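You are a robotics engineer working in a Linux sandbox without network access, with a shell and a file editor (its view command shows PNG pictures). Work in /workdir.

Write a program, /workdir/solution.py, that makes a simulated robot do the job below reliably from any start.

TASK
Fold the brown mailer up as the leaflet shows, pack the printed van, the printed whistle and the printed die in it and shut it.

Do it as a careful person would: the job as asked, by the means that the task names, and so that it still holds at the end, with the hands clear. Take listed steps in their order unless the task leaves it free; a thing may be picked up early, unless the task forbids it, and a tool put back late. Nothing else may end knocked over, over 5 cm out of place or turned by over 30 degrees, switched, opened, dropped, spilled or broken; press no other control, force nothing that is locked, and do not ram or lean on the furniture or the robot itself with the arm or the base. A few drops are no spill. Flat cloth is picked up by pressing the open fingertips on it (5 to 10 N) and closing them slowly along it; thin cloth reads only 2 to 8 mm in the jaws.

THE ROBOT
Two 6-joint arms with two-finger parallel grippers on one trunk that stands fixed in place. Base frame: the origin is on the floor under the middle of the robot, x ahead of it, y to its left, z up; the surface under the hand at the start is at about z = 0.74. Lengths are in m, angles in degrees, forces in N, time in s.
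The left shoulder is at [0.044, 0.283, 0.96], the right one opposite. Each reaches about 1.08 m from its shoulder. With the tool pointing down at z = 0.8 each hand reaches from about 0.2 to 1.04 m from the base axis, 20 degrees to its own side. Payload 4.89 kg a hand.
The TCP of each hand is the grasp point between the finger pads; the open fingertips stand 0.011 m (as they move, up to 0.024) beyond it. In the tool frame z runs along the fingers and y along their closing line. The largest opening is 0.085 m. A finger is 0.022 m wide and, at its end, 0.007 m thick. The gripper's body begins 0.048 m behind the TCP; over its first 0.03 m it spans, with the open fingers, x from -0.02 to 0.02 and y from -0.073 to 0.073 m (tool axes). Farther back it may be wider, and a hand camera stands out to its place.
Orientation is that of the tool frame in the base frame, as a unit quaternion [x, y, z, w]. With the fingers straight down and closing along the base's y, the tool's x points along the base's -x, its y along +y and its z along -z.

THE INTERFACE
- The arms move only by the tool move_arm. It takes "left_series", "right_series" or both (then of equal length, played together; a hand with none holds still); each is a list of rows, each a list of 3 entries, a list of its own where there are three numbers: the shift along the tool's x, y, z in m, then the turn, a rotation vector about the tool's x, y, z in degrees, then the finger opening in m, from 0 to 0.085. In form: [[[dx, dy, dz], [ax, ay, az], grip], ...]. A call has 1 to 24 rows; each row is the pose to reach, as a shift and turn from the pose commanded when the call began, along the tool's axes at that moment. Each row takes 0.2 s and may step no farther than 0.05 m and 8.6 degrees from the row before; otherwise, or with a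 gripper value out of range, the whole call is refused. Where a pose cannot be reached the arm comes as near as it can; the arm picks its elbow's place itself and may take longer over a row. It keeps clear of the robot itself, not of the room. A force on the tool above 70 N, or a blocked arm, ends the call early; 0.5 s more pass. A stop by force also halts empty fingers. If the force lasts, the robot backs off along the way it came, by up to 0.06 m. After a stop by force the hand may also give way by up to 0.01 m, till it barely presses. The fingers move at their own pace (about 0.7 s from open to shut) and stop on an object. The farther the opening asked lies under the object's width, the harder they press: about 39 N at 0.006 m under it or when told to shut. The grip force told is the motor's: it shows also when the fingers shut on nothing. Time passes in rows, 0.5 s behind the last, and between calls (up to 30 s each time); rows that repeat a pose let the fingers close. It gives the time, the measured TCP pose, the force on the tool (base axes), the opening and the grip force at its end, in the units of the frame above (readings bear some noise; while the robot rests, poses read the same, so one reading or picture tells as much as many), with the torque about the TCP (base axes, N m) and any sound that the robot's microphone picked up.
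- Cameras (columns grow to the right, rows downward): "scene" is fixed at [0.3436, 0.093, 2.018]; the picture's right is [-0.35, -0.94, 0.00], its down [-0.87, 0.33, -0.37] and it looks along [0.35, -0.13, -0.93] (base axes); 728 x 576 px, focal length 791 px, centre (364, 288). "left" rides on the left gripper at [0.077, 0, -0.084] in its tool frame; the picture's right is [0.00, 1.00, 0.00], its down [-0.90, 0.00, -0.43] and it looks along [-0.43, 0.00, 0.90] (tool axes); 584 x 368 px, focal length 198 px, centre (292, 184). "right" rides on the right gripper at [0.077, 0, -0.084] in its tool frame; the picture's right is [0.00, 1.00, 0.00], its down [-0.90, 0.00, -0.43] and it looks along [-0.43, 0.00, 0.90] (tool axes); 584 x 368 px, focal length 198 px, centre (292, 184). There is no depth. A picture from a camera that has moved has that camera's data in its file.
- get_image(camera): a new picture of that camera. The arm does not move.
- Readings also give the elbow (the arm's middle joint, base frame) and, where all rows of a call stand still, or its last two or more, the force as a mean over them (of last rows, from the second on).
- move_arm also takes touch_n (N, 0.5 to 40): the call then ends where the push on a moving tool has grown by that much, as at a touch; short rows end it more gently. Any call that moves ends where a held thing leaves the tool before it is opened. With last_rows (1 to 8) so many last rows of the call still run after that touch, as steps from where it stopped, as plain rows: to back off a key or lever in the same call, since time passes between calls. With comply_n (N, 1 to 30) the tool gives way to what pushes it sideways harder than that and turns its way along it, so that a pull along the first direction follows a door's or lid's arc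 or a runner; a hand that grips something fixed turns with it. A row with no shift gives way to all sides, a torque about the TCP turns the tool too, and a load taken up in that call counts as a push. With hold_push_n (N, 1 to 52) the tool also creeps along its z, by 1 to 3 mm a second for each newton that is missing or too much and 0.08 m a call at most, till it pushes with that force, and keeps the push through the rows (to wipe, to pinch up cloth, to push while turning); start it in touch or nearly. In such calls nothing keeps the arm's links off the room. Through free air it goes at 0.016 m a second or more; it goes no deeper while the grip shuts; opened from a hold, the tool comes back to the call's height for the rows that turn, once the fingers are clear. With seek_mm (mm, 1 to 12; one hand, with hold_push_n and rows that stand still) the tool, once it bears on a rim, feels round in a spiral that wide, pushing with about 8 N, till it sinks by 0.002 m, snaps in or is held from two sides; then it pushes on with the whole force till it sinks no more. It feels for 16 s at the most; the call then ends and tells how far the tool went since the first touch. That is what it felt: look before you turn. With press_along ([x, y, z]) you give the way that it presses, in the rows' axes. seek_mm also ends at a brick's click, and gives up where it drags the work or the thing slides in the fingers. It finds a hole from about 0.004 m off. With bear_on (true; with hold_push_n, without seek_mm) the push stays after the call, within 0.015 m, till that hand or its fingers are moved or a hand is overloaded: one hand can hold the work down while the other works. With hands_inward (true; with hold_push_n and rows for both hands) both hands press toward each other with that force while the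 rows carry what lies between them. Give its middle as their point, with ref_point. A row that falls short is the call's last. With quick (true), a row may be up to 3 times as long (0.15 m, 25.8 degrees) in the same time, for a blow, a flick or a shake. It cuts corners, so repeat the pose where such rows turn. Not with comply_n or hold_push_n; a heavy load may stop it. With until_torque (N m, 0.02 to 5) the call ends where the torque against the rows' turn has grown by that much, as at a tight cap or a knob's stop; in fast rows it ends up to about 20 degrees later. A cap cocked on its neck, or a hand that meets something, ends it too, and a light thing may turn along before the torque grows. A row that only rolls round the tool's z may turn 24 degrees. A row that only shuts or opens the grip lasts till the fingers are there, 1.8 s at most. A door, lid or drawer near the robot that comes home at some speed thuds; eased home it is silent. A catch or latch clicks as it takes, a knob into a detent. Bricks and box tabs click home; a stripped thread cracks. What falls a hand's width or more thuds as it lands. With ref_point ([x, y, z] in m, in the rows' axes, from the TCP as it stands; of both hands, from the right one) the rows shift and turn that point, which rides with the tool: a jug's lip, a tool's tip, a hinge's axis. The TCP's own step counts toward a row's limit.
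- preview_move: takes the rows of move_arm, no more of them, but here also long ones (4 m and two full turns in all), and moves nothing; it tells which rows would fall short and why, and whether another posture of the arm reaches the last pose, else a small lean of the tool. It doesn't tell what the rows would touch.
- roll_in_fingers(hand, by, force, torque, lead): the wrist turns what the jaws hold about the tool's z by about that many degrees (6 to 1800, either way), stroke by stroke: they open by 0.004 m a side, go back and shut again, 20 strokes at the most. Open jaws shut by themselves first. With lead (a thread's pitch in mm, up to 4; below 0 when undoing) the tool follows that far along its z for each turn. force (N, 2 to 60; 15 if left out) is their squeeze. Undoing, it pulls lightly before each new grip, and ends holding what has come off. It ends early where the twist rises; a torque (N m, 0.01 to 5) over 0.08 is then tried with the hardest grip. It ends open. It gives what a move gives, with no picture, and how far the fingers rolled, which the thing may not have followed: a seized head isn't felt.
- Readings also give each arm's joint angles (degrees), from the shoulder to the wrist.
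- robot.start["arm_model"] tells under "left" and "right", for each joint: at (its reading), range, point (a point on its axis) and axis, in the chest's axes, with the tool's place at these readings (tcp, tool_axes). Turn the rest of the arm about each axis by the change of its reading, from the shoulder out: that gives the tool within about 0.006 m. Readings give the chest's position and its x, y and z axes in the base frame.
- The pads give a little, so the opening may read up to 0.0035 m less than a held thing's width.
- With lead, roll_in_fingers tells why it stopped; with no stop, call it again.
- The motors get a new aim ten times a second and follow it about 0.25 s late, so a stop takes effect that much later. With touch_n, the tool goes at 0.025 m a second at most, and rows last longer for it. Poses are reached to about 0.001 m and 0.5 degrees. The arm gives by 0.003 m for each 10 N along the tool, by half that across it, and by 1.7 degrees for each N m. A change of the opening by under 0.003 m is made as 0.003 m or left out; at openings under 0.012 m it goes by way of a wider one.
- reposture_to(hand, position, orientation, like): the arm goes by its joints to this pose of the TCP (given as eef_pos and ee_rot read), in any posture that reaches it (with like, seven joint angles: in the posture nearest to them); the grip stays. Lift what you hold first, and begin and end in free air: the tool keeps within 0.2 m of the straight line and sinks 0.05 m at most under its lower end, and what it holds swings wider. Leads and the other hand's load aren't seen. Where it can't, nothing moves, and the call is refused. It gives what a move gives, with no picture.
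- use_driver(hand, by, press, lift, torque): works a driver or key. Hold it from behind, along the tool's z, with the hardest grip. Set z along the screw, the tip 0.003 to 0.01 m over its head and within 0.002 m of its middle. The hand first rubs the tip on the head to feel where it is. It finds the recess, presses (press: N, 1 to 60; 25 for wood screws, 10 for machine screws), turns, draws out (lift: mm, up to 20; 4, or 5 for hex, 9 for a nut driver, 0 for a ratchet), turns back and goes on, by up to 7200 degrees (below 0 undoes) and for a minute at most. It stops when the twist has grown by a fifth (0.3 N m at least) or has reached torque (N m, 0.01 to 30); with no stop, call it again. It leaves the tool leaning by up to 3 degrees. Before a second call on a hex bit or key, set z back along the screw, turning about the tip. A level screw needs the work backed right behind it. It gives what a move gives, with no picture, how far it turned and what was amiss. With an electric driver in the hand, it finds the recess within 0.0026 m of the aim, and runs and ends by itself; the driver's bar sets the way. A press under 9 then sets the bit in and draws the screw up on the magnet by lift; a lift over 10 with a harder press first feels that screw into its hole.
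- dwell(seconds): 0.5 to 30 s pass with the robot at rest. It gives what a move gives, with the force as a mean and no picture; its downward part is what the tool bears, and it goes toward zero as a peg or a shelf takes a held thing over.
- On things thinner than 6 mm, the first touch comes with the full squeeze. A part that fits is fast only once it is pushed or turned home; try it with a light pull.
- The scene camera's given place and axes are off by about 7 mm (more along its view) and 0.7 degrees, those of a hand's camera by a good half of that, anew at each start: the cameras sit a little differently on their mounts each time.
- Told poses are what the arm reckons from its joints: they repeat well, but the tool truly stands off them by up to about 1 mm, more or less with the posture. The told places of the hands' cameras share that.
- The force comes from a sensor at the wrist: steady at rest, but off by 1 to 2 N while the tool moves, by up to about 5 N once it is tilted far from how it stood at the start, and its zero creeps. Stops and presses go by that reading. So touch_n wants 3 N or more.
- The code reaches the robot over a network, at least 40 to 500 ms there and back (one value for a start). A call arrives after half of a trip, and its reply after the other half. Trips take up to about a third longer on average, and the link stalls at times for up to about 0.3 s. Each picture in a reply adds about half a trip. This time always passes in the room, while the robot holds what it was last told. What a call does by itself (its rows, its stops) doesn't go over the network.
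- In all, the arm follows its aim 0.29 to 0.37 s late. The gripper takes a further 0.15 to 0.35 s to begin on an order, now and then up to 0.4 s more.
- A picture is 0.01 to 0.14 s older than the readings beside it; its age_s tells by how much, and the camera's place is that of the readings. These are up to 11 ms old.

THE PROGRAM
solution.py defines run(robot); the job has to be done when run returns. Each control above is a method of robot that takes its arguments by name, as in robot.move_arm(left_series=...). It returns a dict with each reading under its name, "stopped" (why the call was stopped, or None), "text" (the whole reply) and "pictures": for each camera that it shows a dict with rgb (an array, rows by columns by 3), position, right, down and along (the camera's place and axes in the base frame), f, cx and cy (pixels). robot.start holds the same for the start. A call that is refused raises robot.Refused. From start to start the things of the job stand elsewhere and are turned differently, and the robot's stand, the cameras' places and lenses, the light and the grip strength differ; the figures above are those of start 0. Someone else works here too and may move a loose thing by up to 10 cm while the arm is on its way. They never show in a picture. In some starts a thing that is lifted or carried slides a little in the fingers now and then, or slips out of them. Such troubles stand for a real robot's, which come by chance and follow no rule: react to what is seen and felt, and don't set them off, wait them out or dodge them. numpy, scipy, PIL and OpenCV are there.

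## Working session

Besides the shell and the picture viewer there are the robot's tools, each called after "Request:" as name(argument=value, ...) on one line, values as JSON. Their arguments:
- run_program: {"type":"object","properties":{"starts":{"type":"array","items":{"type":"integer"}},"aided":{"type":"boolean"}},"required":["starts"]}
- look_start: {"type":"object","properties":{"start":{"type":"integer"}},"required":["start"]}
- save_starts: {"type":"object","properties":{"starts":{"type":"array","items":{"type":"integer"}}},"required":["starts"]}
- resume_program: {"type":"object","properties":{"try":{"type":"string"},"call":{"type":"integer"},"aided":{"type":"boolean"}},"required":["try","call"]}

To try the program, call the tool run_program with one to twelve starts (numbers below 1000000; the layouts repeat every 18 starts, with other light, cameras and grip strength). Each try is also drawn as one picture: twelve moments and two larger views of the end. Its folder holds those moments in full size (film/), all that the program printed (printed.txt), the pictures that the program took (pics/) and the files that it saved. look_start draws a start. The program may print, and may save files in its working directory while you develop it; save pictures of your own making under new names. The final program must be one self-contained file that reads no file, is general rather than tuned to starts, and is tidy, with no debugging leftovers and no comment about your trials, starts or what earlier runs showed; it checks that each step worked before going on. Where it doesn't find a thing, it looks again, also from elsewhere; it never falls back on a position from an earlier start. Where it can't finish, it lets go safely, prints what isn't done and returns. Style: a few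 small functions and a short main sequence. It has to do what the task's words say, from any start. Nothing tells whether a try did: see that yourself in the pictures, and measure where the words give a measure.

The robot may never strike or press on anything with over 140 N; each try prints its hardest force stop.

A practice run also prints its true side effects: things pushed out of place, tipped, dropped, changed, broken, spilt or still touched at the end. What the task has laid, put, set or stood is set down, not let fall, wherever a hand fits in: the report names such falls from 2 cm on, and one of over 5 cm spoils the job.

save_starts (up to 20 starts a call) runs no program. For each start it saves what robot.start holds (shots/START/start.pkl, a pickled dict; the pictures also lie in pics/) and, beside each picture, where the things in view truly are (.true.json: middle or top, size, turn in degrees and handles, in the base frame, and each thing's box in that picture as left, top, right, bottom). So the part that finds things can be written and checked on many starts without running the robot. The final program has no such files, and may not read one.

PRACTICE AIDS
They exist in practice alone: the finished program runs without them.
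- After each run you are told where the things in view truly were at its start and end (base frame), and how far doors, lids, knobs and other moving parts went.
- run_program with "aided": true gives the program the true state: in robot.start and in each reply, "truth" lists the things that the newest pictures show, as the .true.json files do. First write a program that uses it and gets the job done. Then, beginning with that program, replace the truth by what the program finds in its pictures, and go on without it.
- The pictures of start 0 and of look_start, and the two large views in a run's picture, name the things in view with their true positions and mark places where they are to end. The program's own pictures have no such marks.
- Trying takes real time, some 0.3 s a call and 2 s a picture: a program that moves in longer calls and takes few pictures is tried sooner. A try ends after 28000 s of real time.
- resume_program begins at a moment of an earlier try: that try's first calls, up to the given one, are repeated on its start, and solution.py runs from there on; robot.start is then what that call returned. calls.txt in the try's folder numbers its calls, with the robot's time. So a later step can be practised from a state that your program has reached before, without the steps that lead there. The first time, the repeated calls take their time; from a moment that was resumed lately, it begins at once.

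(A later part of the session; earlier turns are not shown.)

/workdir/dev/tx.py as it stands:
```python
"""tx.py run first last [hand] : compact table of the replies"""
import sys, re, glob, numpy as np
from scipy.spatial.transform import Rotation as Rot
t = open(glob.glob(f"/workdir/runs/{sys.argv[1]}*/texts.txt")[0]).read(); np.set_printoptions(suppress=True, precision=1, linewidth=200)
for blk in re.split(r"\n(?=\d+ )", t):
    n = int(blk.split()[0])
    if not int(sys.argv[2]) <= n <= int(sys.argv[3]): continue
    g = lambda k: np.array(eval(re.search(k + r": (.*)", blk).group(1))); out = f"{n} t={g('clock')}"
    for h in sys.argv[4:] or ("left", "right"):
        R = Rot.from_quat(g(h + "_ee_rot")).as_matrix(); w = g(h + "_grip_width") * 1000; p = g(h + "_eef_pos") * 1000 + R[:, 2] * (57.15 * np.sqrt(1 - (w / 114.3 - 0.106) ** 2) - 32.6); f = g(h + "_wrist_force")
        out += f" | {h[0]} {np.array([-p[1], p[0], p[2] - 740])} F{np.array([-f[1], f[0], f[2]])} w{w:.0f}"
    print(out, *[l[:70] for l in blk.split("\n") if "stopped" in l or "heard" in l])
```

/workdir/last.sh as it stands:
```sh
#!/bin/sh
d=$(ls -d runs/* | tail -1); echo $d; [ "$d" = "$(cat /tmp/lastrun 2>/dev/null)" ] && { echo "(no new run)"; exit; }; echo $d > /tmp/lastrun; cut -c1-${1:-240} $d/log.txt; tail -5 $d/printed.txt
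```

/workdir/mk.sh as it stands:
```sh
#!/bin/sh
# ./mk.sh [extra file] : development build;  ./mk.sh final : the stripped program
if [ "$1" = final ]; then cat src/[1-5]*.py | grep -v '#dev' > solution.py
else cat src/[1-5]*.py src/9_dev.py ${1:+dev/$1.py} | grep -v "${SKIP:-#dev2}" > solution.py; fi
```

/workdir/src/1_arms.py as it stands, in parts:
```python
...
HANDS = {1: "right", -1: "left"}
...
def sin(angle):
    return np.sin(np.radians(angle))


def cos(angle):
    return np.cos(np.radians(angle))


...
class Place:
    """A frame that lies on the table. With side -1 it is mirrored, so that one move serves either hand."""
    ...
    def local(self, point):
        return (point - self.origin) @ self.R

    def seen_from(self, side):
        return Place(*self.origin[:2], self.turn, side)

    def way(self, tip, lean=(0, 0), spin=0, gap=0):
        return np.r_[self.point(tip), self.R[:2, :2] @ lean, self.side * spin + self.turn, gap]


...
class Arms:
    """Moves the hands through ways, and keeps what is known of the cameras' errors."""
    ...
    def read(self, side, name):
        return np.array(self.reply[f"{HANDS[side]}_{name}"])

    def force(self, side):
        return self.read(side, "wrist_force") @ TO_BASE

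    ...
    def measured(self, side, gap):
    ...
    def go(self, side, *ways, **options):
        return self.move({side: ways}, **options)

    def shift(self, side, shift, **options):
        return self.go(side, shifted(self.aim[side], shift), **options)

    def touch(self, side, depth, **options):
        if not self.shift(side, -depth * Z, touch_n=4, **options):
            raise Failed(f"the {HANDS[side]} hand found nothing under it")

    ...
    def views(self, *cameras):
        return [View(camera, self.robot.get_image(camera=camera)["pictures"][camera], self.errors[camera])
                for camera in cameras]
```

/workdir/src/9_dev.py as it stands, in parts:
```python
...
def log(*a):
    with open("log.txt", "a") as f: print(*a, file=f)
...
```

```bash
cd /workdir && ./last.sh 170 | grep -v "pressing\|^      bw\| top \| hold "
```

```text
runs/039_start7
[4] t=2.3 SEEN [-26.6 865.4] 179.1 m=0.77 
     true  | -24 868 179 tilt 0
[7] t=8.1 SEEN [-24.  866.6] 178.8 m=0.84 
     true  | -24 868 179 tilt 0
[15] slid r [ 79. 664.   2.  -0.  -0.] e=[0.7 0.8 4.4] F=[4. 0. 8.] w=0.0 
[15] slid l [-39. 893.   3.   0.  -4.] e=[-1.   0.4  4.7] F=[-2. -2. 10.] w=0.0 
[20] t=44.1 SEEN [ 35.1 780.7] 87.9 m=0.83 
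     true  | 36 783 88 tilt 0
[23] t=49.2 SEEN [ 37.1 781.4] 88.1 m=0.78 
     true  | 36 783 88 tilt 0
[29] slid r [136. 654.   2.  -0.  -1.] e=[0.7 1.1 3.6] F=[1. 3. 8.] w=0.0 
[29] slid l [-96. 766.   3.   0.  -0.] e=[-0.7  0.7  5. ] F=[-3. -1. 10.] w=0.0 
[34] t=74.9 SEEN [ 33.2 731. ] 26.2 m=0.84 
     true  | 34 733 26 tilt 0
[37] t=79.3 SEEN [ 34.2 731.3] 26.1 m=0.70 
     true  | 34 733 26 tilt 0
[42] slid r [140. 695.   2.   0.  -0.] e=[-0.2  1.7  4.4] F=[0. 3. 7.] w=0.0 
[42] slid l [-99. 693.   3.  -0.  -0.] e=[0.7 0.  5.1] F=[ 2. -3. 10.] w=0.0 
[47] t=95.8 SEEN [ 21.5 709.3] 9.0 m=0.87 
     true  | 23 713 9 tilt 0
[50] t=99.9 SEEN [ 22.6 710.6] 9.1 m=0.64 
     true  | 23 713 9 tilt 0
[54] slid r [140. 694.   2.  -0.  -0.] e=[-0.   1.6  4.4] F=[-0.  4.  6.] w=0.0 
[54] slid l [-99. 692.   3.  -0.  -0.] e=[0.7 0.2 4.9] F=[ 1. -3. 10.] w=0.0 
[59] t=112.1 SEEN [ 21.1 699.6] 3.7 m=0.87 
     true  | 22 703 4 tilt 0
[62] t=116.2 SEEN [ 21.5 700.4] 3.9 m=0.64 
     true  | 22 703 4 tilt 0
[66] slid r [140. 693.   2.  -0.  -0.] e=[-0.4  0.8  4.4] F=[-0.  2.  6.] w=0.0 
[66] slid l [-99. 693.   3.  -0.  -0.] e=[0.7 0.6 5. ] F=[ 1. -3. 10.] w=0.0 
[71] t=127.4 SEEN [ 20.7 695.5] 1.7 m=0.88 
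     true  | 22 698 1 tilt 0
[75] t=136.1 SEEN [ 21.6 697.6] 1.2 m=0.82 
     true  | 22 698 1 tilt 0
   errors {'scene': [0.74, 0.32, 10.55, 0.69, 0.28, 0.19], 'left': [0.37, 3.24, 0.79, -0.35, -0.15, 0.6], 'right': [-1.5, -1.4, 2.79, -0.17, -0.02, 0.28]}
== raising the back wall
[90] raised r [ 47. 945.  91.  -0. -23.] e=[1.3 2.4 2.1] F=[-2.  7.  2.] w=0.0 
[94] up r [ 52. 743. 105.   0.  -0.] e=[ 0.9 -0.1 -0.1] F=[-0.  1. -0.] w=0.0 
[96] root r [ 49. 824.  -0.   0.  -0.] e=[ 0.2 -0.3 -0.3] F=[-1. -0.  0.] w=0.0 
[102] 90 r [ 51. 758.  43.   0.  -0.] e=[0.5 1.9 0.6] F=[-1.  3.  2.] w=0.0 
[112] t=214.2 SEEN [ 22.2 697. ] 0.8 m=0.83 b=81 l=0 t=-0 rbe=-36 lbe=-37
     true bw=159? lbe=-71? l=-29? rbe=-35 tf=-1? | 23 697 1 tilt 0
== raising the front wall
[127] t=245.9 SEEN [ 22.4 699.5] 1.2 m=0.88 b=82 l=-1 t=-0 rbe=-36 lbe=-36 f=86 rfe=-28 lfe=-29
     true bw=82? fw=155? lbe=-35 lfe=-27 rbe=-35? rfe=-27 tf=-1? | 23 699 1 tilt 0
== folding the right ears
[151] t=305.1 SEEN [ 21.9 699.2] 1.2 m=0.89 b=80 l=-1 t=-0 rbe=96 lbe=-36 f=75 rfe=89 lfe=-28
     true bw=79? fw=72? lbe=-34? lfe=-27 rbe=91 rfe=91 tf=-1? | 23 698 1 tilt 0
== folding the left ears
[174] t=362.5 SEEN [ 22.1 699.4] 1.2 m=0.87 b=67 l=-3 t=1 rbe=95 lbe=92 f=76 rfe=89 lfe=89
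     true bw=65? fw=73? lbe=87 lfe=92 rbe=91? rfe=91 tf=-1? | 23 699 1 tilt 0
== squaring the walls
[188] t=392.8 SEEN [ 22.  699.8] 1.3 m=0.91 b=83 l=-8 t=0 rbe=95 lbe=92 f=86 rfe=84 lfe=88
     true bw=65? fw=73? lbe=87 lfe=92 rbe=91? rfe=91 tf=-1? | 22 699 1 tilt 0
== rolling the right wall over
[201] raised r [215. 682.  47.  -0.  -0.] e=[2.6 0.7 2.6] F=[ 6. -3.  4.] w=0.0 
[205] back r [207. 694.  75.  25.   1.] e=[ 0.3  0.5 -0.1] F=[-2.  0.  1.] w=0.0 
[210] pinched r [102. 702.  23.  -0.  -0.] e=[ 0.5  0.6 -0. ] F=[-1.  1.  0.] w=9.1 
[215] pressed r [101. 702.  61.  -0.  -0.] e=[-0.5 -0.   8.9] F=[-2. -6. 17.] w=0.0 
[222] t=458.2 SEEN [ 22.8 700.8] 1.3 m=0.86 b=83 l=-7 t=-0 rbe=94 lbe=91 f=85 rfe=83 lfe=89 ro=51 rt=46 ri=88
     true bw=82? fw=83? lbe=87 lfe=91 l=-6? rbe=92? rfe=89 riw=71 row=50 rwt=27 tf=-1? | 23 699 1 tilt 0
== rolling the left wall over
[236] raised l [-168.  675.   47.    0.   -0.] e=[-1.5  0.8  1.2] F=[-3. -0.  2.] w=0.0 
[240] back l [-161.  688.   74.  -25.   -1.] e=[ 0.5  1.1 -0.9] F=[ 1. -1. -1.] w=0.0 
   resumed after stopped in row 9 (left hand): the held thing left the tool; 
[247] pinched l [-58. 699.  24.  -0.  -0.] e=[-0.3  0.1  1.2] F=[ 1. -1.  3.] w=9.1 
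[252] pressed l [-56. 699.  62.  -0.  -0.] e=[ 1.1 -0.4  8.8] F=[ 2. -6. 17.] w=0.0 
[259] t=530.2 SEEN [ 21.7 701.6] 1.3 m=0.63 b=83 l=-8 t=0 rbe=92 lbe=97 f=85 rfe=93 lfe=90 ro=98 rt=90 ri=90 lo=97 lt=88 li=90
     true bw=81? fw=82? lbe=87 lfe=89 liw=62 low=50 lwt=43 l=-6? rbe=90? rfe=89 riw=70 row=44 rwt=27 tf=-1? | 22 700 1 tilt 0
   over van 110 (array([246. , 937.5,   0. ]), -14, 4.6) true 245 936 10 -15 tilt 0
   over van 45 (array([246.4, 937.5,   0. ]), -15, 4.9) true 245 936 10 -15 tilt 0
[272] gripped r [245. 933.   6.  -0. -12.] e=[-0.3  0.2  0.1] F=[-2. -0. -1.] w=27.2 
[273] carried r [ 44. 713.  23.   0. -14.] e=[ 0.3 -0.2 -1.4] F=[-1. -0. -0.] w=27.2 
[274] down r [ 43. 713.   9.   0. -14.] e=[0. 0. 0.] F=[-2. -1. -1.] w=27.2 stopped in row 1 (right hand): the force
   over whistle 110 (array([319.8, 972.2,   0. ]), -51, 2.5) true 318 971 8 -46 tilt 0
   over whistle 45 (array([320.4, 972.2,   0. ]), -50, 0.8) true 318 971 8 -46 tilt 0
[289] gripped r [312. 964.   9.   0. -12.] e=[ 0.3 -0.3  1.4] F=[-2. -0. -1.] w=22.7 
[291] carried r [ -1. 703.  24.   0. -14.] e=[-0.3 -0.1  0.1] F=[-2. -1. -1.] w=22.7 
[292] down r [ -1. 703.  12.   0. -14.] e=[0. 0. 0.] F=[-1. -1. -2.] w=22.4 stopped in row 1 (right hand): the force
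   over die 110 (array([-238.8, 1001. ,    0. ]), -25, 1.5) true -239 998 10 -23 tilt 0
   over die 45 (array([-238.2, 1001. ,    0. ]), -23, 3.0) true -239 998 10 -23 tilt 0
[307] gripped l [-238. 1000.    7.    0.  -12.] e=[-0.2 -0.4  0.9] F=[1. 0. 2.] w=20.0 
[309] carried l [ 30. 675.  24.   0.  -0.] e=[-0.2  0.2  0.1] F=[ 1. -0. -0.] w=20.0 
[310] down l [ 30. 675.  13.   0.  -0.] e=[0. 0. 0.] F=[ 0.  0. -0.] w=20.0 stopped in row 1 (left hand): the force 
== folding the right wing
[314] pinched l [ 21. 756. 148.  -0.  -0.] e=[0.2 0.8 1.8] F=[0. 1. 3.] w=3.5 
[323] t=651.1 SEEN [ 21.5 690.2] 0.9 m=0.69 b=79 l=7 t=-12 rbe=90 lbe=95 f=84 rfe=84 lfe=100 ro=58 rt=40 ri=82 lo=98 lt=90 li=90 rw=98
     true bw=72? fw=82? lbe=87 lfe=89 liw=61 low=42 lwt=42 l=18? rbe=90? rfe=89 riw=70 rlw=93 row=50 rwt=27 tf=-1? | 22 688 1 tilt 0
== folding the left wing
[325] pinched r [ 21. 745. 147.  -0.  -0.] e=[0.1 0.7 1.1] F=[-0. -0.  2.] w=3.2 
[334] t=681.0 SEEN [ 21.2 682.5] 0.6 m=0.68 b=81 l=8 t=-12 rbe=90 lbe=93 f=85 rfe=84 lfe=96 ro=56 rt=43 ri=82 lo=97 lt=90 li=90 rw=97 lw=98
     true bw=75? fw=82? lbe=87 lfe=89 liw=61 llw=93 low=48 lwt=43 l=16? rbe=90? rfe=89 riw=70 rlw=93 row=50 rwt=27 tf=-1? | 22 681 1 tilt 0
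== folding the tuck flap
[341] pinched r [ 21. 734. 172.   0.  -0.] e=[ 0.  -0.4  0.8] F=[ 1. -2.  1.] w=2.9 
[349] t=714.6 SEEN [ 23.9 683.1] 0.7 m=0.67 b=84 l=-3 t=57 rbe=93 lbe=88 f=86 rfe=85 lfe=88 ro=77 rt=89 ri=91 lo=87 lt=89 li=90 rw=97 lw=98
     true bw=75? fw=82? lbe=87? lfe=91 liw=62 llw=93 low=42 lwt=43 l=16? rbe=90 rfe=88 riw=70 rlw=93 row=50 rwt=27 tf=-1? | 25 682 1 tilt 0
== shutting the lid
   resumed after stopped in row 7 (right hand): the held thing left the tool;
[359] 53 r [ 26. 671. 115.   1. -24.] e=[ 1.5  7.5 17.1] F=[ 4. 11. 28.] w=36.0 
[361] 72 r [ 25. 665. 109.   1. -36.] e=[ 1.1 11.6 34. ] F=[ 5. 22. 59.] w=41.3 
FAILED 365 stopped in row 5 (right hand): the force on the tool passed its limit at 84 N (the readings are from after the stop); the commanded pose is now the measured on
Not done: stopped in row 5 (right hand): the force on the tool passed its limit at 84 N (the readings are from after the stop); the commanded pose is now the measured one
```

```bash
cd /workdir && sed -n '/rolling the right/,/over van/p' runs/039*/log.txt | cut -c1-170; python dev/tx.py 039 206 217 right;  python dev/tx.py 039 244 253 left; ls runs/039*/pics | grep png | sed -n '45,75p' | tr '\n' ' '
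```

```text
== rolling the right wall over
[193] hold l [  2. 697.   5. -14.  -1.] e=[0.2 0.2 8.4] F=[ 1. -3. 17.] w=0.0 
[201] raised r [215. 682.  47.  -0.  -0.] e=[2.6 0.7 2.6] F=[ 6. -3.  4.] w=0.0 
      bw=82 fw=83 lbe=87 lfe=92 l=-6 rbe=91 rfe=91 riw=42 rwt=12 tf=-1? | 22 699 1 tilt 0
[205] back r [207. 694.  75.  25.   1.] e=[ 0.3  0.5 -0.1] F=[-2.  0.  1.] w=0.0 
      bw=82 fw=83 lbe=87 lfe=92 l=-6 rbe=91 rfe=91 riw=24 row=43 rwt=1 tf=-1? | 22 700 1 tilt 0
[210] pinched r [102. 702.  23.  -0.  -0.] e=[ 0.5  0.6 -0. ] F=[-1.  1.  0.] w=9.1 
      bw=82 fw=83 lbe=87 lfe=92 l=-6? rbe=90 rfe=90 riw=122 row=90 rwt=57 tf=-1? | 23 700 1 tilt 0
[214] top r [101. 702.  63.  -0.  -0.] e=[ 0.1 -0.3  0.2] F=[-1. -0. -1.] w=0.0 
[215] pressed r [101. 702.  61.  -0.  -0.] e=[-0.5 -0.   8.9] F=[-2. -6. 17.] w=0.0 
      bw=82 fw=83 lbe=87 lfe=91 l=-6? rbe=92 rfe=89 riw=88 row=51 rwt=32 tf=-1? | 23 700 1 tilt 0
[222] t=458.2 SEEN [ 22.8 700.8] 1.3 m=0.86 b=83 l=-7 t=-0 rbe=94 lbe=91 f=85 rfe=83 lfe=89 ro=51 rt=46 ri=88
     true bw=82? fw=83? lbe=87 lfe=91 l=-6? rbe=92? rfe=89 riw=71 row=50 rwt=27 tf=-1? | 23 699 1 tilt 0
== rolling the left wall over
[227] hold r [ 43. 699.   4.  14.  -0.] e=[0.2 0.2 8.5] F=[ 0. -5. 19.] w=0.0 
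[236] raised l [-168.  675.   47.    0.   -0.] e=[-1.5  0.8  1.2] F=[-3. -0.  2.] w=0.0 
      bw=82 fw=83 lbe=87? lfe=91 liw=42 lwt=14 l=-6? rbe=90 rfe=89 riw=71 row=44 rwt=27 tf=-1? | 23 700 1 tilt 0
[240] back l [-161.  688.   74.  -25.   -1.] e=[ 0.5  1.1 -0.9] F=[ 1. -1. -1.] w=0.0 
      bw=81 fw=82 lbe=87? lfe=92 liw=20 lwt=1 l=-6 rbe=90 rfe=89 riw=70 row=44 rwt=27 tf=-1? | 23 701 1 tilt 0
   resumed after stopped in row 9 (left hand): the held thing left the tool; 
[247] pinched l [-58. 699.  24.  -0.  -0.] e=[-0.3  0.1  1.2] F=[ 1. -1.  3.] w=9.1 
      bw=81 fw=82 lbe=90 lfe=90 liw=111 low=90 lwt=69 l=-6? rbe=90 rfe=89 riw=70 row=44 rwt=27? tf=-1? | 22 701 1 tilt 0
[251] top l [-57. 699.  64.  -0.  -0.] e=[-0.1 -0.4  0.1] F=[ 1. -1.  0.] w=0.0 
[252] pressed l [-56. 699.  62.  -0.  -0.] e=[ 1.1 -0.4  8.8] F=[ 2. -6. 17.] w=0.0 
      bw=81 fw=82 lbe=91 lfe=90 liw=71 low=50 lwt=48 l=-6? rbe=90 rfe=89 riw=70? row=44 rwt=27? tf=-1? | 22 701 1 tilt 0
[259] t=530.2 SEEN [ 21.7 701.6] 1.3 m=0.63 b=83 l=-8 t=0 rbe=92 lbe=97 f=85 rfe=93 lfe=90 ro=98 rt=90 ri=90 lo=97 lt=88 li=90
     true bw=81? fw=82? lbe=87 lfe=89 liw=62 low=50 lwt=43 l=-6? rbe=90? rfe=89 riw=70 row=44 rwt=27 tf=-1? | 22 700 1 tilt 0
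   over van 110 (array([246. , 937.5,   0. ]), -14, 4.6) true 245 936 10 -15 tilt 0
207 t=434.3 | r [161.  703.4  48.5] F[-0.7  1.1  2. ] w70
208 t=437.1 | r [ 85.9 701.4  48.2] F[0.4 1.5 3.4] w68
209 t=439.6 | r [ 96.  701.6  25. ] F[-3.6 -1.4  0.7] w22
210 t=442.0 | r [102.5 702.2  22.7] F[-0.9  1.2  0. ] w9
212 t=445.7 | r [101.7 702.1  71.6] F[-0.9 -0.3 -1.2] w0
213 t=447.2 | r [101.3 701.9  62.5] F[-1.4 -0.5 -0.3] w0 stopped in row 1 (right hand): the force on the tool changed by as muc
214 t=448.8 | r [101.4 701.6  62.7] F[-1.2 -0.3 -0.6] w0
215 t=451.0 | r [100.8 701.9  61.4] F[-1.7 -5.8 17.1] w0
217 t=453.0 | r [193.8 643.8 150.1] F[-1.6  0.  -0.4] w0
244 t=507.7 | l [-50.7 700.   24.5] F[ 1.2 -0.8  0.5] w22 stopped in row 9 (left hand): the held thing left the tool; the comman
245 t=509.3 | l [-50.7 700.1  24.6] F[ 1.2  0.4 -0.4] w22
246 t=510.5 | l [-51.2 699.1  24.2] F[3.3 0.6 0.8] w22
247 t=512.9 | l [-57.5 699.1  23.9] F[ 0.9 -0.8  2.9] w9
249 t=517.6 | l [-57.5 699.   71.9] F[ 1.   0.3 -0.4] w0
250 t=519.1 | l [-56.8 699.2  63.5] F[ 1.2 -0.4  0.8] w0 stopped in row 1 (left hand): the force on the tool changed by as much
251 t=520.7 | l [-56.9 698.8  63.6] F[ 1.  -0.8  0.1] w0
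252 t=522.9 | l [-55.7 698.8  62.3] F[ 1.7 -5.9 17.4] w0
154_right.png 167_scene.png 174_scene.png 179_scene.png 180_left.png 181_right.png 192_scene.png 199_scene.png 204_scene.png 205_left.png 206_right.png 219_scene.png 220_left.png 221_right.png 236_scene.png 240_scene.png 245_scene.png 250_scene.png 254_scene.png 255_left.png 256_right.png 272_scene.png 276_scene.png 283_scene.png 288_scene.png 292_scene.png 293_left.png 294_right.png 296_scene.png 297_left.png 298_right.png 
```

```bash
cd /workdir && cat > dev/f3.py <<'E'
def st(arms, side, tag):
    m = arms.measured(side, arms.aim[side][6]); F = arms.force(side); w = arms.gap(side); g = arms.read(side, "gripper_force"); n = arms.n; arms.views("scene", HANDS[-side]); k = HANDS[side]
    log(tag, np.round(BOX.seen_from(side).local(m[:3]), 1), F.round(), f"w={w:.1f} g={g}", [f"{arms.T[q]['now']:.0f}" + "?" * (arms.T[q]["n"] <= n) for q in (k + " outer wall", k + " wall top", k + " inner wall", k + " back ear", k + " front ear", "back wall", "front wall") if q in arms.T])
BOX = Place(22, 699.8, 1.3)
def run(robot):
    arms = Arms(robot); side = 1; box = BOX
    def astride(x, z, lean, gap): return box.way((x - gap / 2 * cos(lean), 0, z + gap / 2 * sin(lean)), (lean, 0), 0, gap)
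    st(arms, side, "begin")
    for lean, gap, z in ((45, 56, 22), (35, 45, 24), (25, 34, 27), (12, 22, 30)):
        arms.go(side, astride(85, z, lean, gap), rest=2)
    st(arms, side, "12")
    arms.go(side, astride(85, 32, 0, 14), rest=3); st(arms, side, "14")
    arms.go(side, box.way((80, 0, 32), gap=8), rest=4); st(arms, side, "8")
    for z in (28, 24, 20, 14):
        arms.go(side, box.way((80, 0, z), gap=8), rest=2); st(arms, side, z)
    arms.go(side, box.way((80, 0, 14), gap=20), rest=3); st(arms, side, "open")
    arms.go(side, box.way((80, 0, 72), gap=20), box.way((79.5, 0, 72)), rest=3); st(arms, side, "above")
    arms.touch(side, 20); st(arms, side, "touch")
    arms.shift(side, -10 * Z, step=3, rest=3); st(arms, side, "pressed")
    arms.go(side, box.way((80, 0, 80))); st(arms, side, "free")
E
./mk.sh f3
```

```text
(no output)
```

Request:
resume_program(try="039_start7", call=208, aided=true)

```text
start 7: the program ran to its end; ended at 472 s after 41 calls; force stops 0; side effects: mailer is still touched; picture: runs/040_start7/film.png
truly, at the start (base frame, m): brown mailer middle [0.868, 0.024, 0.741], turned 89.0 degrees; printed van middle [0.936, -0.245, 0.75], turned 165.0 degrees; brown mailer inside top [0.864, 0.024, 0.743], turned 89.0 degrees; printed whistle middle [0.971, -0.318, 0.748], turned 134.0 degrees; printed die middle [0.998, 0.239, 0.75], turned -23.0 degrees; brown mailer tuck flap middle [0.633, 0.029, 0.741], turned to -0.0 degrees (shut 90.0, open 0.0); brown mailer right lid wing middle [0.71, 0.121, 0.741], turned to 0.0 degrees (shut 90.0, open 0.0); brown mailer left lid wing middle [0.706, -0.065, 0.741], turned to 0.0 degrees (shut 90.0, open 0.0); brown mailer left inner wall middle [0.864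, -0.152, 0.741], turned to -0.0 degrees (shut 90.0, open 0.0); brown mailer left back ear middle [0.786, -0.076, 0.741], turned to 0.0 degrees (shut 90.0, open 0.0); brown mailer lid middle [0.708, 0.028, 0.741], turned to -0.0 degrees (shut 90.0, open 0.0); brown mailer left wall top middle [0.864, -0.121, 0.741], turned to -0.0 degrees (shut 90.0, open 0.0); brown mailer left outer wall middle [0.865, -0.088, 0.741], turned to -0.0 degrees (shut 90.0, open 0.0); brown mailer right back ear middle [0.791, 0.128, 0.741], turned to 0.0 degrees (shut 90.0, open 0.0); brown mailer back wall middle [0.787, 0.026, 0.741], turned to -0.0 degrees (shut 90.0, open 0.0); brown mailer left front ear middle [0.944, -0.08, 0.741], turned to -0.0 degrees (shut 90.0, open 0.0)
truly, at the end (base frame, m): brown mailer middle [0.7, -0.023, 0.741], turned -89.0 degrees; printed van middle [0.936, -0.245, 0.75], turned 165.0 degrees; brown mailer inside top [0.704, -0.023, 0.743], turned -89.0 degrees; printed whistle middle [0.971, -0.318, 0.748], turned 134.0 degrees; printed die middle [0.998, 0.239, 0.75], turned -23.0 degrees; brown mailer right inner wall middle [0.703, -0.118, 0.804], turned to 73.4 degrees (shut 90.0, open 0.0); brown mailer front wall middle [0.645, -0.024, 0.77], turned to 82.8 degrees (shut 90.0, open 0.0); brown mailer left front ear middle [0.666, 0.056, 0.772], turned to 91.4 degrees (shut 90.0, open 0.0); brown mailer back wall middle [0.756, -0.021, 0.77], turned to 81.8 degrees (shut 90.0, open 0.0); brown mailer left back ear middle [0.732, 0.059, 0.772], turned to 87.2 degrees (shut 90.0, open 0.0); brown mailer right wall top middle [0.703, -0.143, 0.79], turned to 33.8 degrees (shut 90.0, open 0.0); brown mailer right lid wing middle [0.775, -0.114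, 0.848], turned to 0.1 degrees (shut 90.0, open 0.0); brown mailer right front ear middle [0.67, -0.104, 0.772], turned to 88.2 degrees (shut 90.0, open 0.0); brown mailer right back ear middle [0.735, -0.101, 0.772], turned to 90.8 degrees (shut 90.0, open 0.0); brown mailer right outer wall middle [0.703, -0.125, 0.764], turned to 50.4 degrees (shut 90.0, open 0.0); brown mailer left outer wall middle [0.698, 0.09, 0.742], turned to 0.1 degrees (shut 90.0, open 0.0)
truly, parts that move: brown mailer tuck flap turns from 90 (shut) to 0 (open) degrees: -0 at the start, -0.9 to 9.2 on the way, -0.9 at the end; brown mailer right lid wing turns from 90 (shut) to 0 (open) degrees: 0 at the start, 0 to 0.1 on the way, 0.1 at the end; brown mailer left lid wing turns from 90 (shut) to 0 (open) degrees: 0 at the start, 0 to 0.2 on the way, 0.1 at the end; brown mailer left inner wall turns from 90 (shut) to 0 (open) degrees: -0 at the start, -0 to -0 on the way, -0 at the end; brown mailer left back ear turns from 90 (shut) to 0 (open) degrees: 0 at the start, -34.7 to 162.1 on the way, 87.2 at the end; brown mailer lid turns from 90 (shut) to 0 (open) degrees: -0 at the start, -29.1 to 121.4 on the way, -6.3 at the end; brown mailer left wall top turns from 90 (shut) to 0 (open) degrees: -0 at the start, -0 to 0.4 on the way, 0.3 at the end; brown mailer left outer wall turns from 90 (shut) to 0 (open) degrees: -0 at the start, -0 to 0.1 on the way, 0.1 at the end
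```

```bash
cd /workdir && ./last.sh 200
```

```text
runs/040_start7
begin [63.8 -0.1 48. ] [0. 2. 3.] w=67.5 g=1.0 ['92', '26', '48', '105', '109', '81', '83']
12 [73.7  0.2 32.1] [-2.  1.  1.] w=22.4 g=0.9 ['90', '24', '128', '89', '89', '81', '83']
14 [77.2  0.1 30.2] [-1. -3. -1.] w=15.7 g=8.7 ['90', '39', '126', '90', '90', '81', '83']
8 [79.4  0.2 30.1] [-1. -3. -1.] w=11.2 g=14.8 ['90', '53', '123', '90', '90', '82', '83']
28 [80.2  0.4 29.5] [ 3. -5.  6.] w=9.6 g=6.3 ['90', '59', '120', '90', '90', '82', '83']
24 [80.4  1.3 27.2] [ 3. -1.  8.] w=9.1 g=6.4 ['90', '60', '119', '90', '90', '82', '83']
20 [80.3  1.6 23.9] [ 2. -0.  9.] w=9.1 g=6.1 ['90', '61', '119', '90', '90', '82', '83']
14 [80.4  2.  17.9] [ 2. -1.  8.] w=9.1 g=6.2 ['90', '60', '119', '90', '90', '82', '83']
open [79.3  0.7 12.6] [-2. -0. -0.] w=20.0 g=0.4 ['90', '54', '117', '90', '90', '82', '83']
above [78.9 -0.1 71. ] [-1. -1. -1.] w=0.0 g=28.0 ['51', '34', '75', '89', '89', '82', '83']
touch [79.1  0.8 62.2] [-1. -1.  1.] w=0.0 g=27.3 ['50', '36', '83', '89', '89', '82', '83']
pressed [77.9  1.  61.4] [-2. -5. 18.] w=0.0 g=24.1 ['51', '36', '84', '92', '89', '82', '83']
free [80.4 -0.2 79.5] [-1. -0. -1.] w=0.0 g=27.4 ['50', '34', '73', '91', '88', '82', '83']
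```

```bash
cd /workdir && ls && wc -l src/* && cat src/1_arms.py && cat mk.sh last.sh
```

```text
dev
last.sh
mk.sh
pics
runs
shots
solution.py
src
start0
tab.py
v
  207 src/1_arms.py
  204 src/2_vision.py
  202 src/3_handling.py
  267 src/4_folding.py
   57 src/5_main.py
   37 src/9_dev.py
  974 total
"""Folds the brown mailer up, packs the van, the whistle and the die in it and shuts it.

Lengths are in mm and angles in degrees, in the table frame: x to the robot's right, y ahead, z up from the table.
A way (waypoint) is [tip x, y, z, lean toward x, lean toward y, spin about the fingers, finger gap]. A side is 1 for
right and -1 for left. Card springs back, so each flap is folded far enough past square to come to rest upright.
"""
import re

import cv2
import numpy as np
from numpy.lib.stride_tricks import sliding_window_view
from scipy.ndimage import map_coordinates
from scipy.optimize import least_squares
from scipy.spatial.transform import Rotation

X, Y, Z = np.eye(3)
HANDS = {1: "right", -1: "left"}
TO_BASE = np.column_stack([-Y, X, Z])
TABLE = np.array([0, 0, 0.74])


class Failed(Exception):
    """A step did not work."""


# ---------------------------------------------------------------- geometry

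def sin(angle):
    return np.sin(np.radians(angle))


def cos(angle):
    return np.cos(np.radians(angle))


def wrap(angle, period=360):
    return (angle + period / 2) % period - period / 2


def rot(vector):
    return Rotation.from_rotvec(np.array(vector, float), degrees=True).as_matrix()


def rotvec(R):
    return Rotation.from_matrix(R).as_rotvec(degrees=True)


def tool_axes(lean, spin):
    """With no lean and no spin the fingers point down and close along x, and the camera is on the robot's side."""
    return rot([-lean[1], lean[0], 0]) @ rot(spin * Z) @ np.column_stack([-Y, -X, -Z])


def finger_length(gap):
    """How far the fingertips stand beyond the TCP."""
    return 57.15 * np.sqrt(1 - (gap / 114.3 - 0.106) ** 2) - 32.6


def tool_pose(way):
    R = tool_axes(way[3:5], way[5])
    return way[:3] - finger_length(way[6]) * R[:, 2], R


def shifted(way, shift):
    return way + np.r_[shift, 0, 0, 0, 0]


def within_reach(side, way):
    """The way, leaning back toward the robot as far as the arm's reach demands."""
    wrist_x = side * (way[0] + 275 * sin(way[3]))
    room = 965 - (430 - wrist_x) ** 2 / 1700 - 0.19 * way[2] - way[1]
    return np.r_[way[:4], min(way[4], np.degrees(np.arcsin(np.clip(room / 275, -0.6, 1)))), way[5:]]


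def above_table(side, way):
    """The way, raised so that its height is that of the fingertips' lowest corner."""
    way = within_reach(side, way)
    R = tool_axes(way[3:5], way[5])
    return shifted(way, (11 * abs(R[2, 0]) + (way[6] / 2 + 4) * abs(R[2, 1])) * Z)


class Place:
    """A frame that lies on the table. With side -1 it is mirrored, so that one move serves either hand."""

    def __init__(self, x=0, y=0, turn=0, side=1):
        self.origin, self.turn, self.side = np.array([x, y, 0.0]), turn, side
        self.R = rot(turn * Z) @ np.diag([side, 1, 1])

    def point(self, local):
        return self.origin + np.asarray(local, float) @ self.R.T

    def local(self, point):
        return (point - self.origin) @ self.R

    def seen_from(self, side):
        return Place(*self.origin[:2], self.turn, side)

    def way(self, tip, lean=(0, 0), spin=0, gap=0):
        return np.r_[self.point(tip), self.R[:2, :2] @ lean, self.side * spin + self.turn, gap]


# ---------------------------------------------------------------- the robot

class Arms:
    """Moves the hands through ways, and keeps what is known of the cameras' errors."""

    def __init__(self, robot):
        self.robot, self.reply = robot, robot.start
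        self.n, self.T = 0, {}; note(self, robot.start)  #dev
        self.aim = {side: self.measured(side, min(self.gap(side), 85)) for side in HANDS}
        self.errors = {camera: np.zeros(6) for camera in ("scene", "left", "right")}

    def read(self, side, name):
        return np.array(self.reply[f"{HANDS[side]}_{name}"])

    def force(self, side):
        return self.read(side, "wrist_force") @ TO_BASE

    def gap(self, side):
        return 1000 * self.read(side, "grip_width")

    def measured(self, side, gap):
        R = TO_BASE.T @ Rotation.from_quat(self.read(side, "ee_rot")).as_matrix()
        tip = 1000 * (self.read(side, "eef_pos") - TABLE) @ TO_BASE + finger_length(gap) * R[:, 2]
        slant = np.hypot(*R[:2, 2]) + 1e-9
        lean = -R[:2, 2] / slant * np.degrees(np.arctan2(slant, -R[2, 2]))
        joints = self.read(side, "joint angles")
        about = side * (joints[0] - joints[-1])
        return np.r_[tip, lean, about + wrap(-rotvec(tool_axes(lean, 0).T @ R)[2] - about), gap]

    def path(self, side, ways, step):
        """The ways, with more between them so that no row is too long."""
        path, last = [], self.aim[side]
        for way in (within_reach(side, way) for way in ways):
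            change = way - last
            angle = np.linalg.norm(change[3:5]) + abs(change[5])
            count = int(max((np.linalg.norm(change[:3]) + 0.45 * angle) / step, angle / 7, abs(change[6]) / 20)) + 1
            path += [last + change * (k + 1) / count for k in range(count)]
            last = way
        return path

    def rows(self, side, path):
        p0, R0 = tool_pose(self.aim[side])
        return [[((p - p0) @ R0 / 1000).tolist(), rotvec(R0.T @ R).tolist(), float(np.clip(way[6], 0, 85)) / 1000]
                for way, (p, R) in zip(path, map(tool_pose, path))]

    def move(self, ways, step=35, rest=0, carrying=False, **options):
        """Moves hands together, each through its ways. True if a touch, or losing the load, ended the move."""
        paths = {side: self.path(side, ways[side], step) for side in ways}
        count = max(map(len, paths.values())) + rest
        paths = {side: (path + path[-1:] * count)[:count] for side, path in paths.items()}
        for first in range(0, count, 24):
            parts = {side: path[first:first + 24] for side, path in paths.items()}
            series = {f"{HANDS[side]}_series": self.rows(side, part) for side, part in parts.items()}
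            self.reply = self.robot.move_arm(**series, **options)
            self.n += 1; text(self)  #dev
            stopped, short = self.reply["stopped"], "short by" in self.reply["text"]
            for side, part in parts.items():
                self.aim[side] = self.measured(side, part[-1][6]) if stopped or short else part[-1]
            if stopped:
                self.keep_pressing(HANDS.keys() - parts.keys())
            if stopped and "left the tool" in stopped and not carrying:
                done = first + int(re.search(r"row (\d+)", stopped).group(1))
                log("   resumed after", stopped[:60])  #dev
                return self.move({side: path[max(0, done - 2):] for side, path in paths.items()}, step, **options)
            if stopped and ("left the tool" in stopped or "touch_n" in options):
                return True
            if stopped or short:
                raise Failed(stopped or "a pose is out of reach")
        return False

    def keep_pressing(self, sides):
        """A stop slackens the idle hand as well; this takes it back to its aim."""
        for side in sides:
            aim, self.aim[side] = self.aim[side], self.measured(side, self.aim[side][6])
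            if np.linalg.norm(aim[:3] - self.aim[side][:3]) > 2:
                self.go(side, aim, step=4, rest=1)

    def go(self, side, *ways, **options):
        return self.move({side: ways}, **options)

    def shift(self, side, shift, **options):
        return self.go(side, shifted(self.aim[side], shift), **options)

    def touch(self, side, depth, **options):
        if not self.shift(side, -depth * Z, touch_n=4, **options):
            raise Failed(f"the {HANDS[side]} hand found nothing under it")

    def press(self, side, direction, force, zero):
        """Goes on along a direction, in small steps, till the hand presses with that force."""
        for _ in range(9):
            missing = force + (self.force(side) - zero) @ direction
            log("   missing", round(missing, 1), np.round(self.force(side) - zero, 1), np.round(self.measured(side, 0)[:3], 1))  #dev2
            if missing < 1.5:
                return self.aim[side]
            self.shift(side, 0.33 * missing * direction, rest=2)
        raise Failed(f"the {HANDS[side]} hand found nothing to press on")

    def hold(self, side, force):
        """Bears down on what lies under the fingertips, till the hand is moved again."""
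        zero = self.force(side)
        self.touch(side, 25)
        self.press(side, -Z, force, zero)

    def views(self, *cameras):
        return [View(camera, self.robot.get_image(camera=camera)["pictures"][camera], self.errors[camera])
                for camera in cameras]

#!/bin/sh
# ./mk.sh [extra file] : development build;  ./mk.sh final : the stripped program
if [ "$1" = final ]; then cat src/[1-5]*.py | grep -v '#dev' > solution.py
else cat src/[1-5]*.py src/9_dev.py ${1:+dev/$1.py} | grep -v "${SKIP:-#dev2}" > solution.py; fi
#!/bin/sh
d=$(ls -d runs/* | tail -1); echo $d; [ "$d" = "$(cat /tmp/lastrun 2>/dev/null)" ] && { echo "(no new run)"; exit; }; echo $d > /tmp/lastrun; cut -c1-${1:-240} $d/log.txt; tail -5 $d/printed.txt
```

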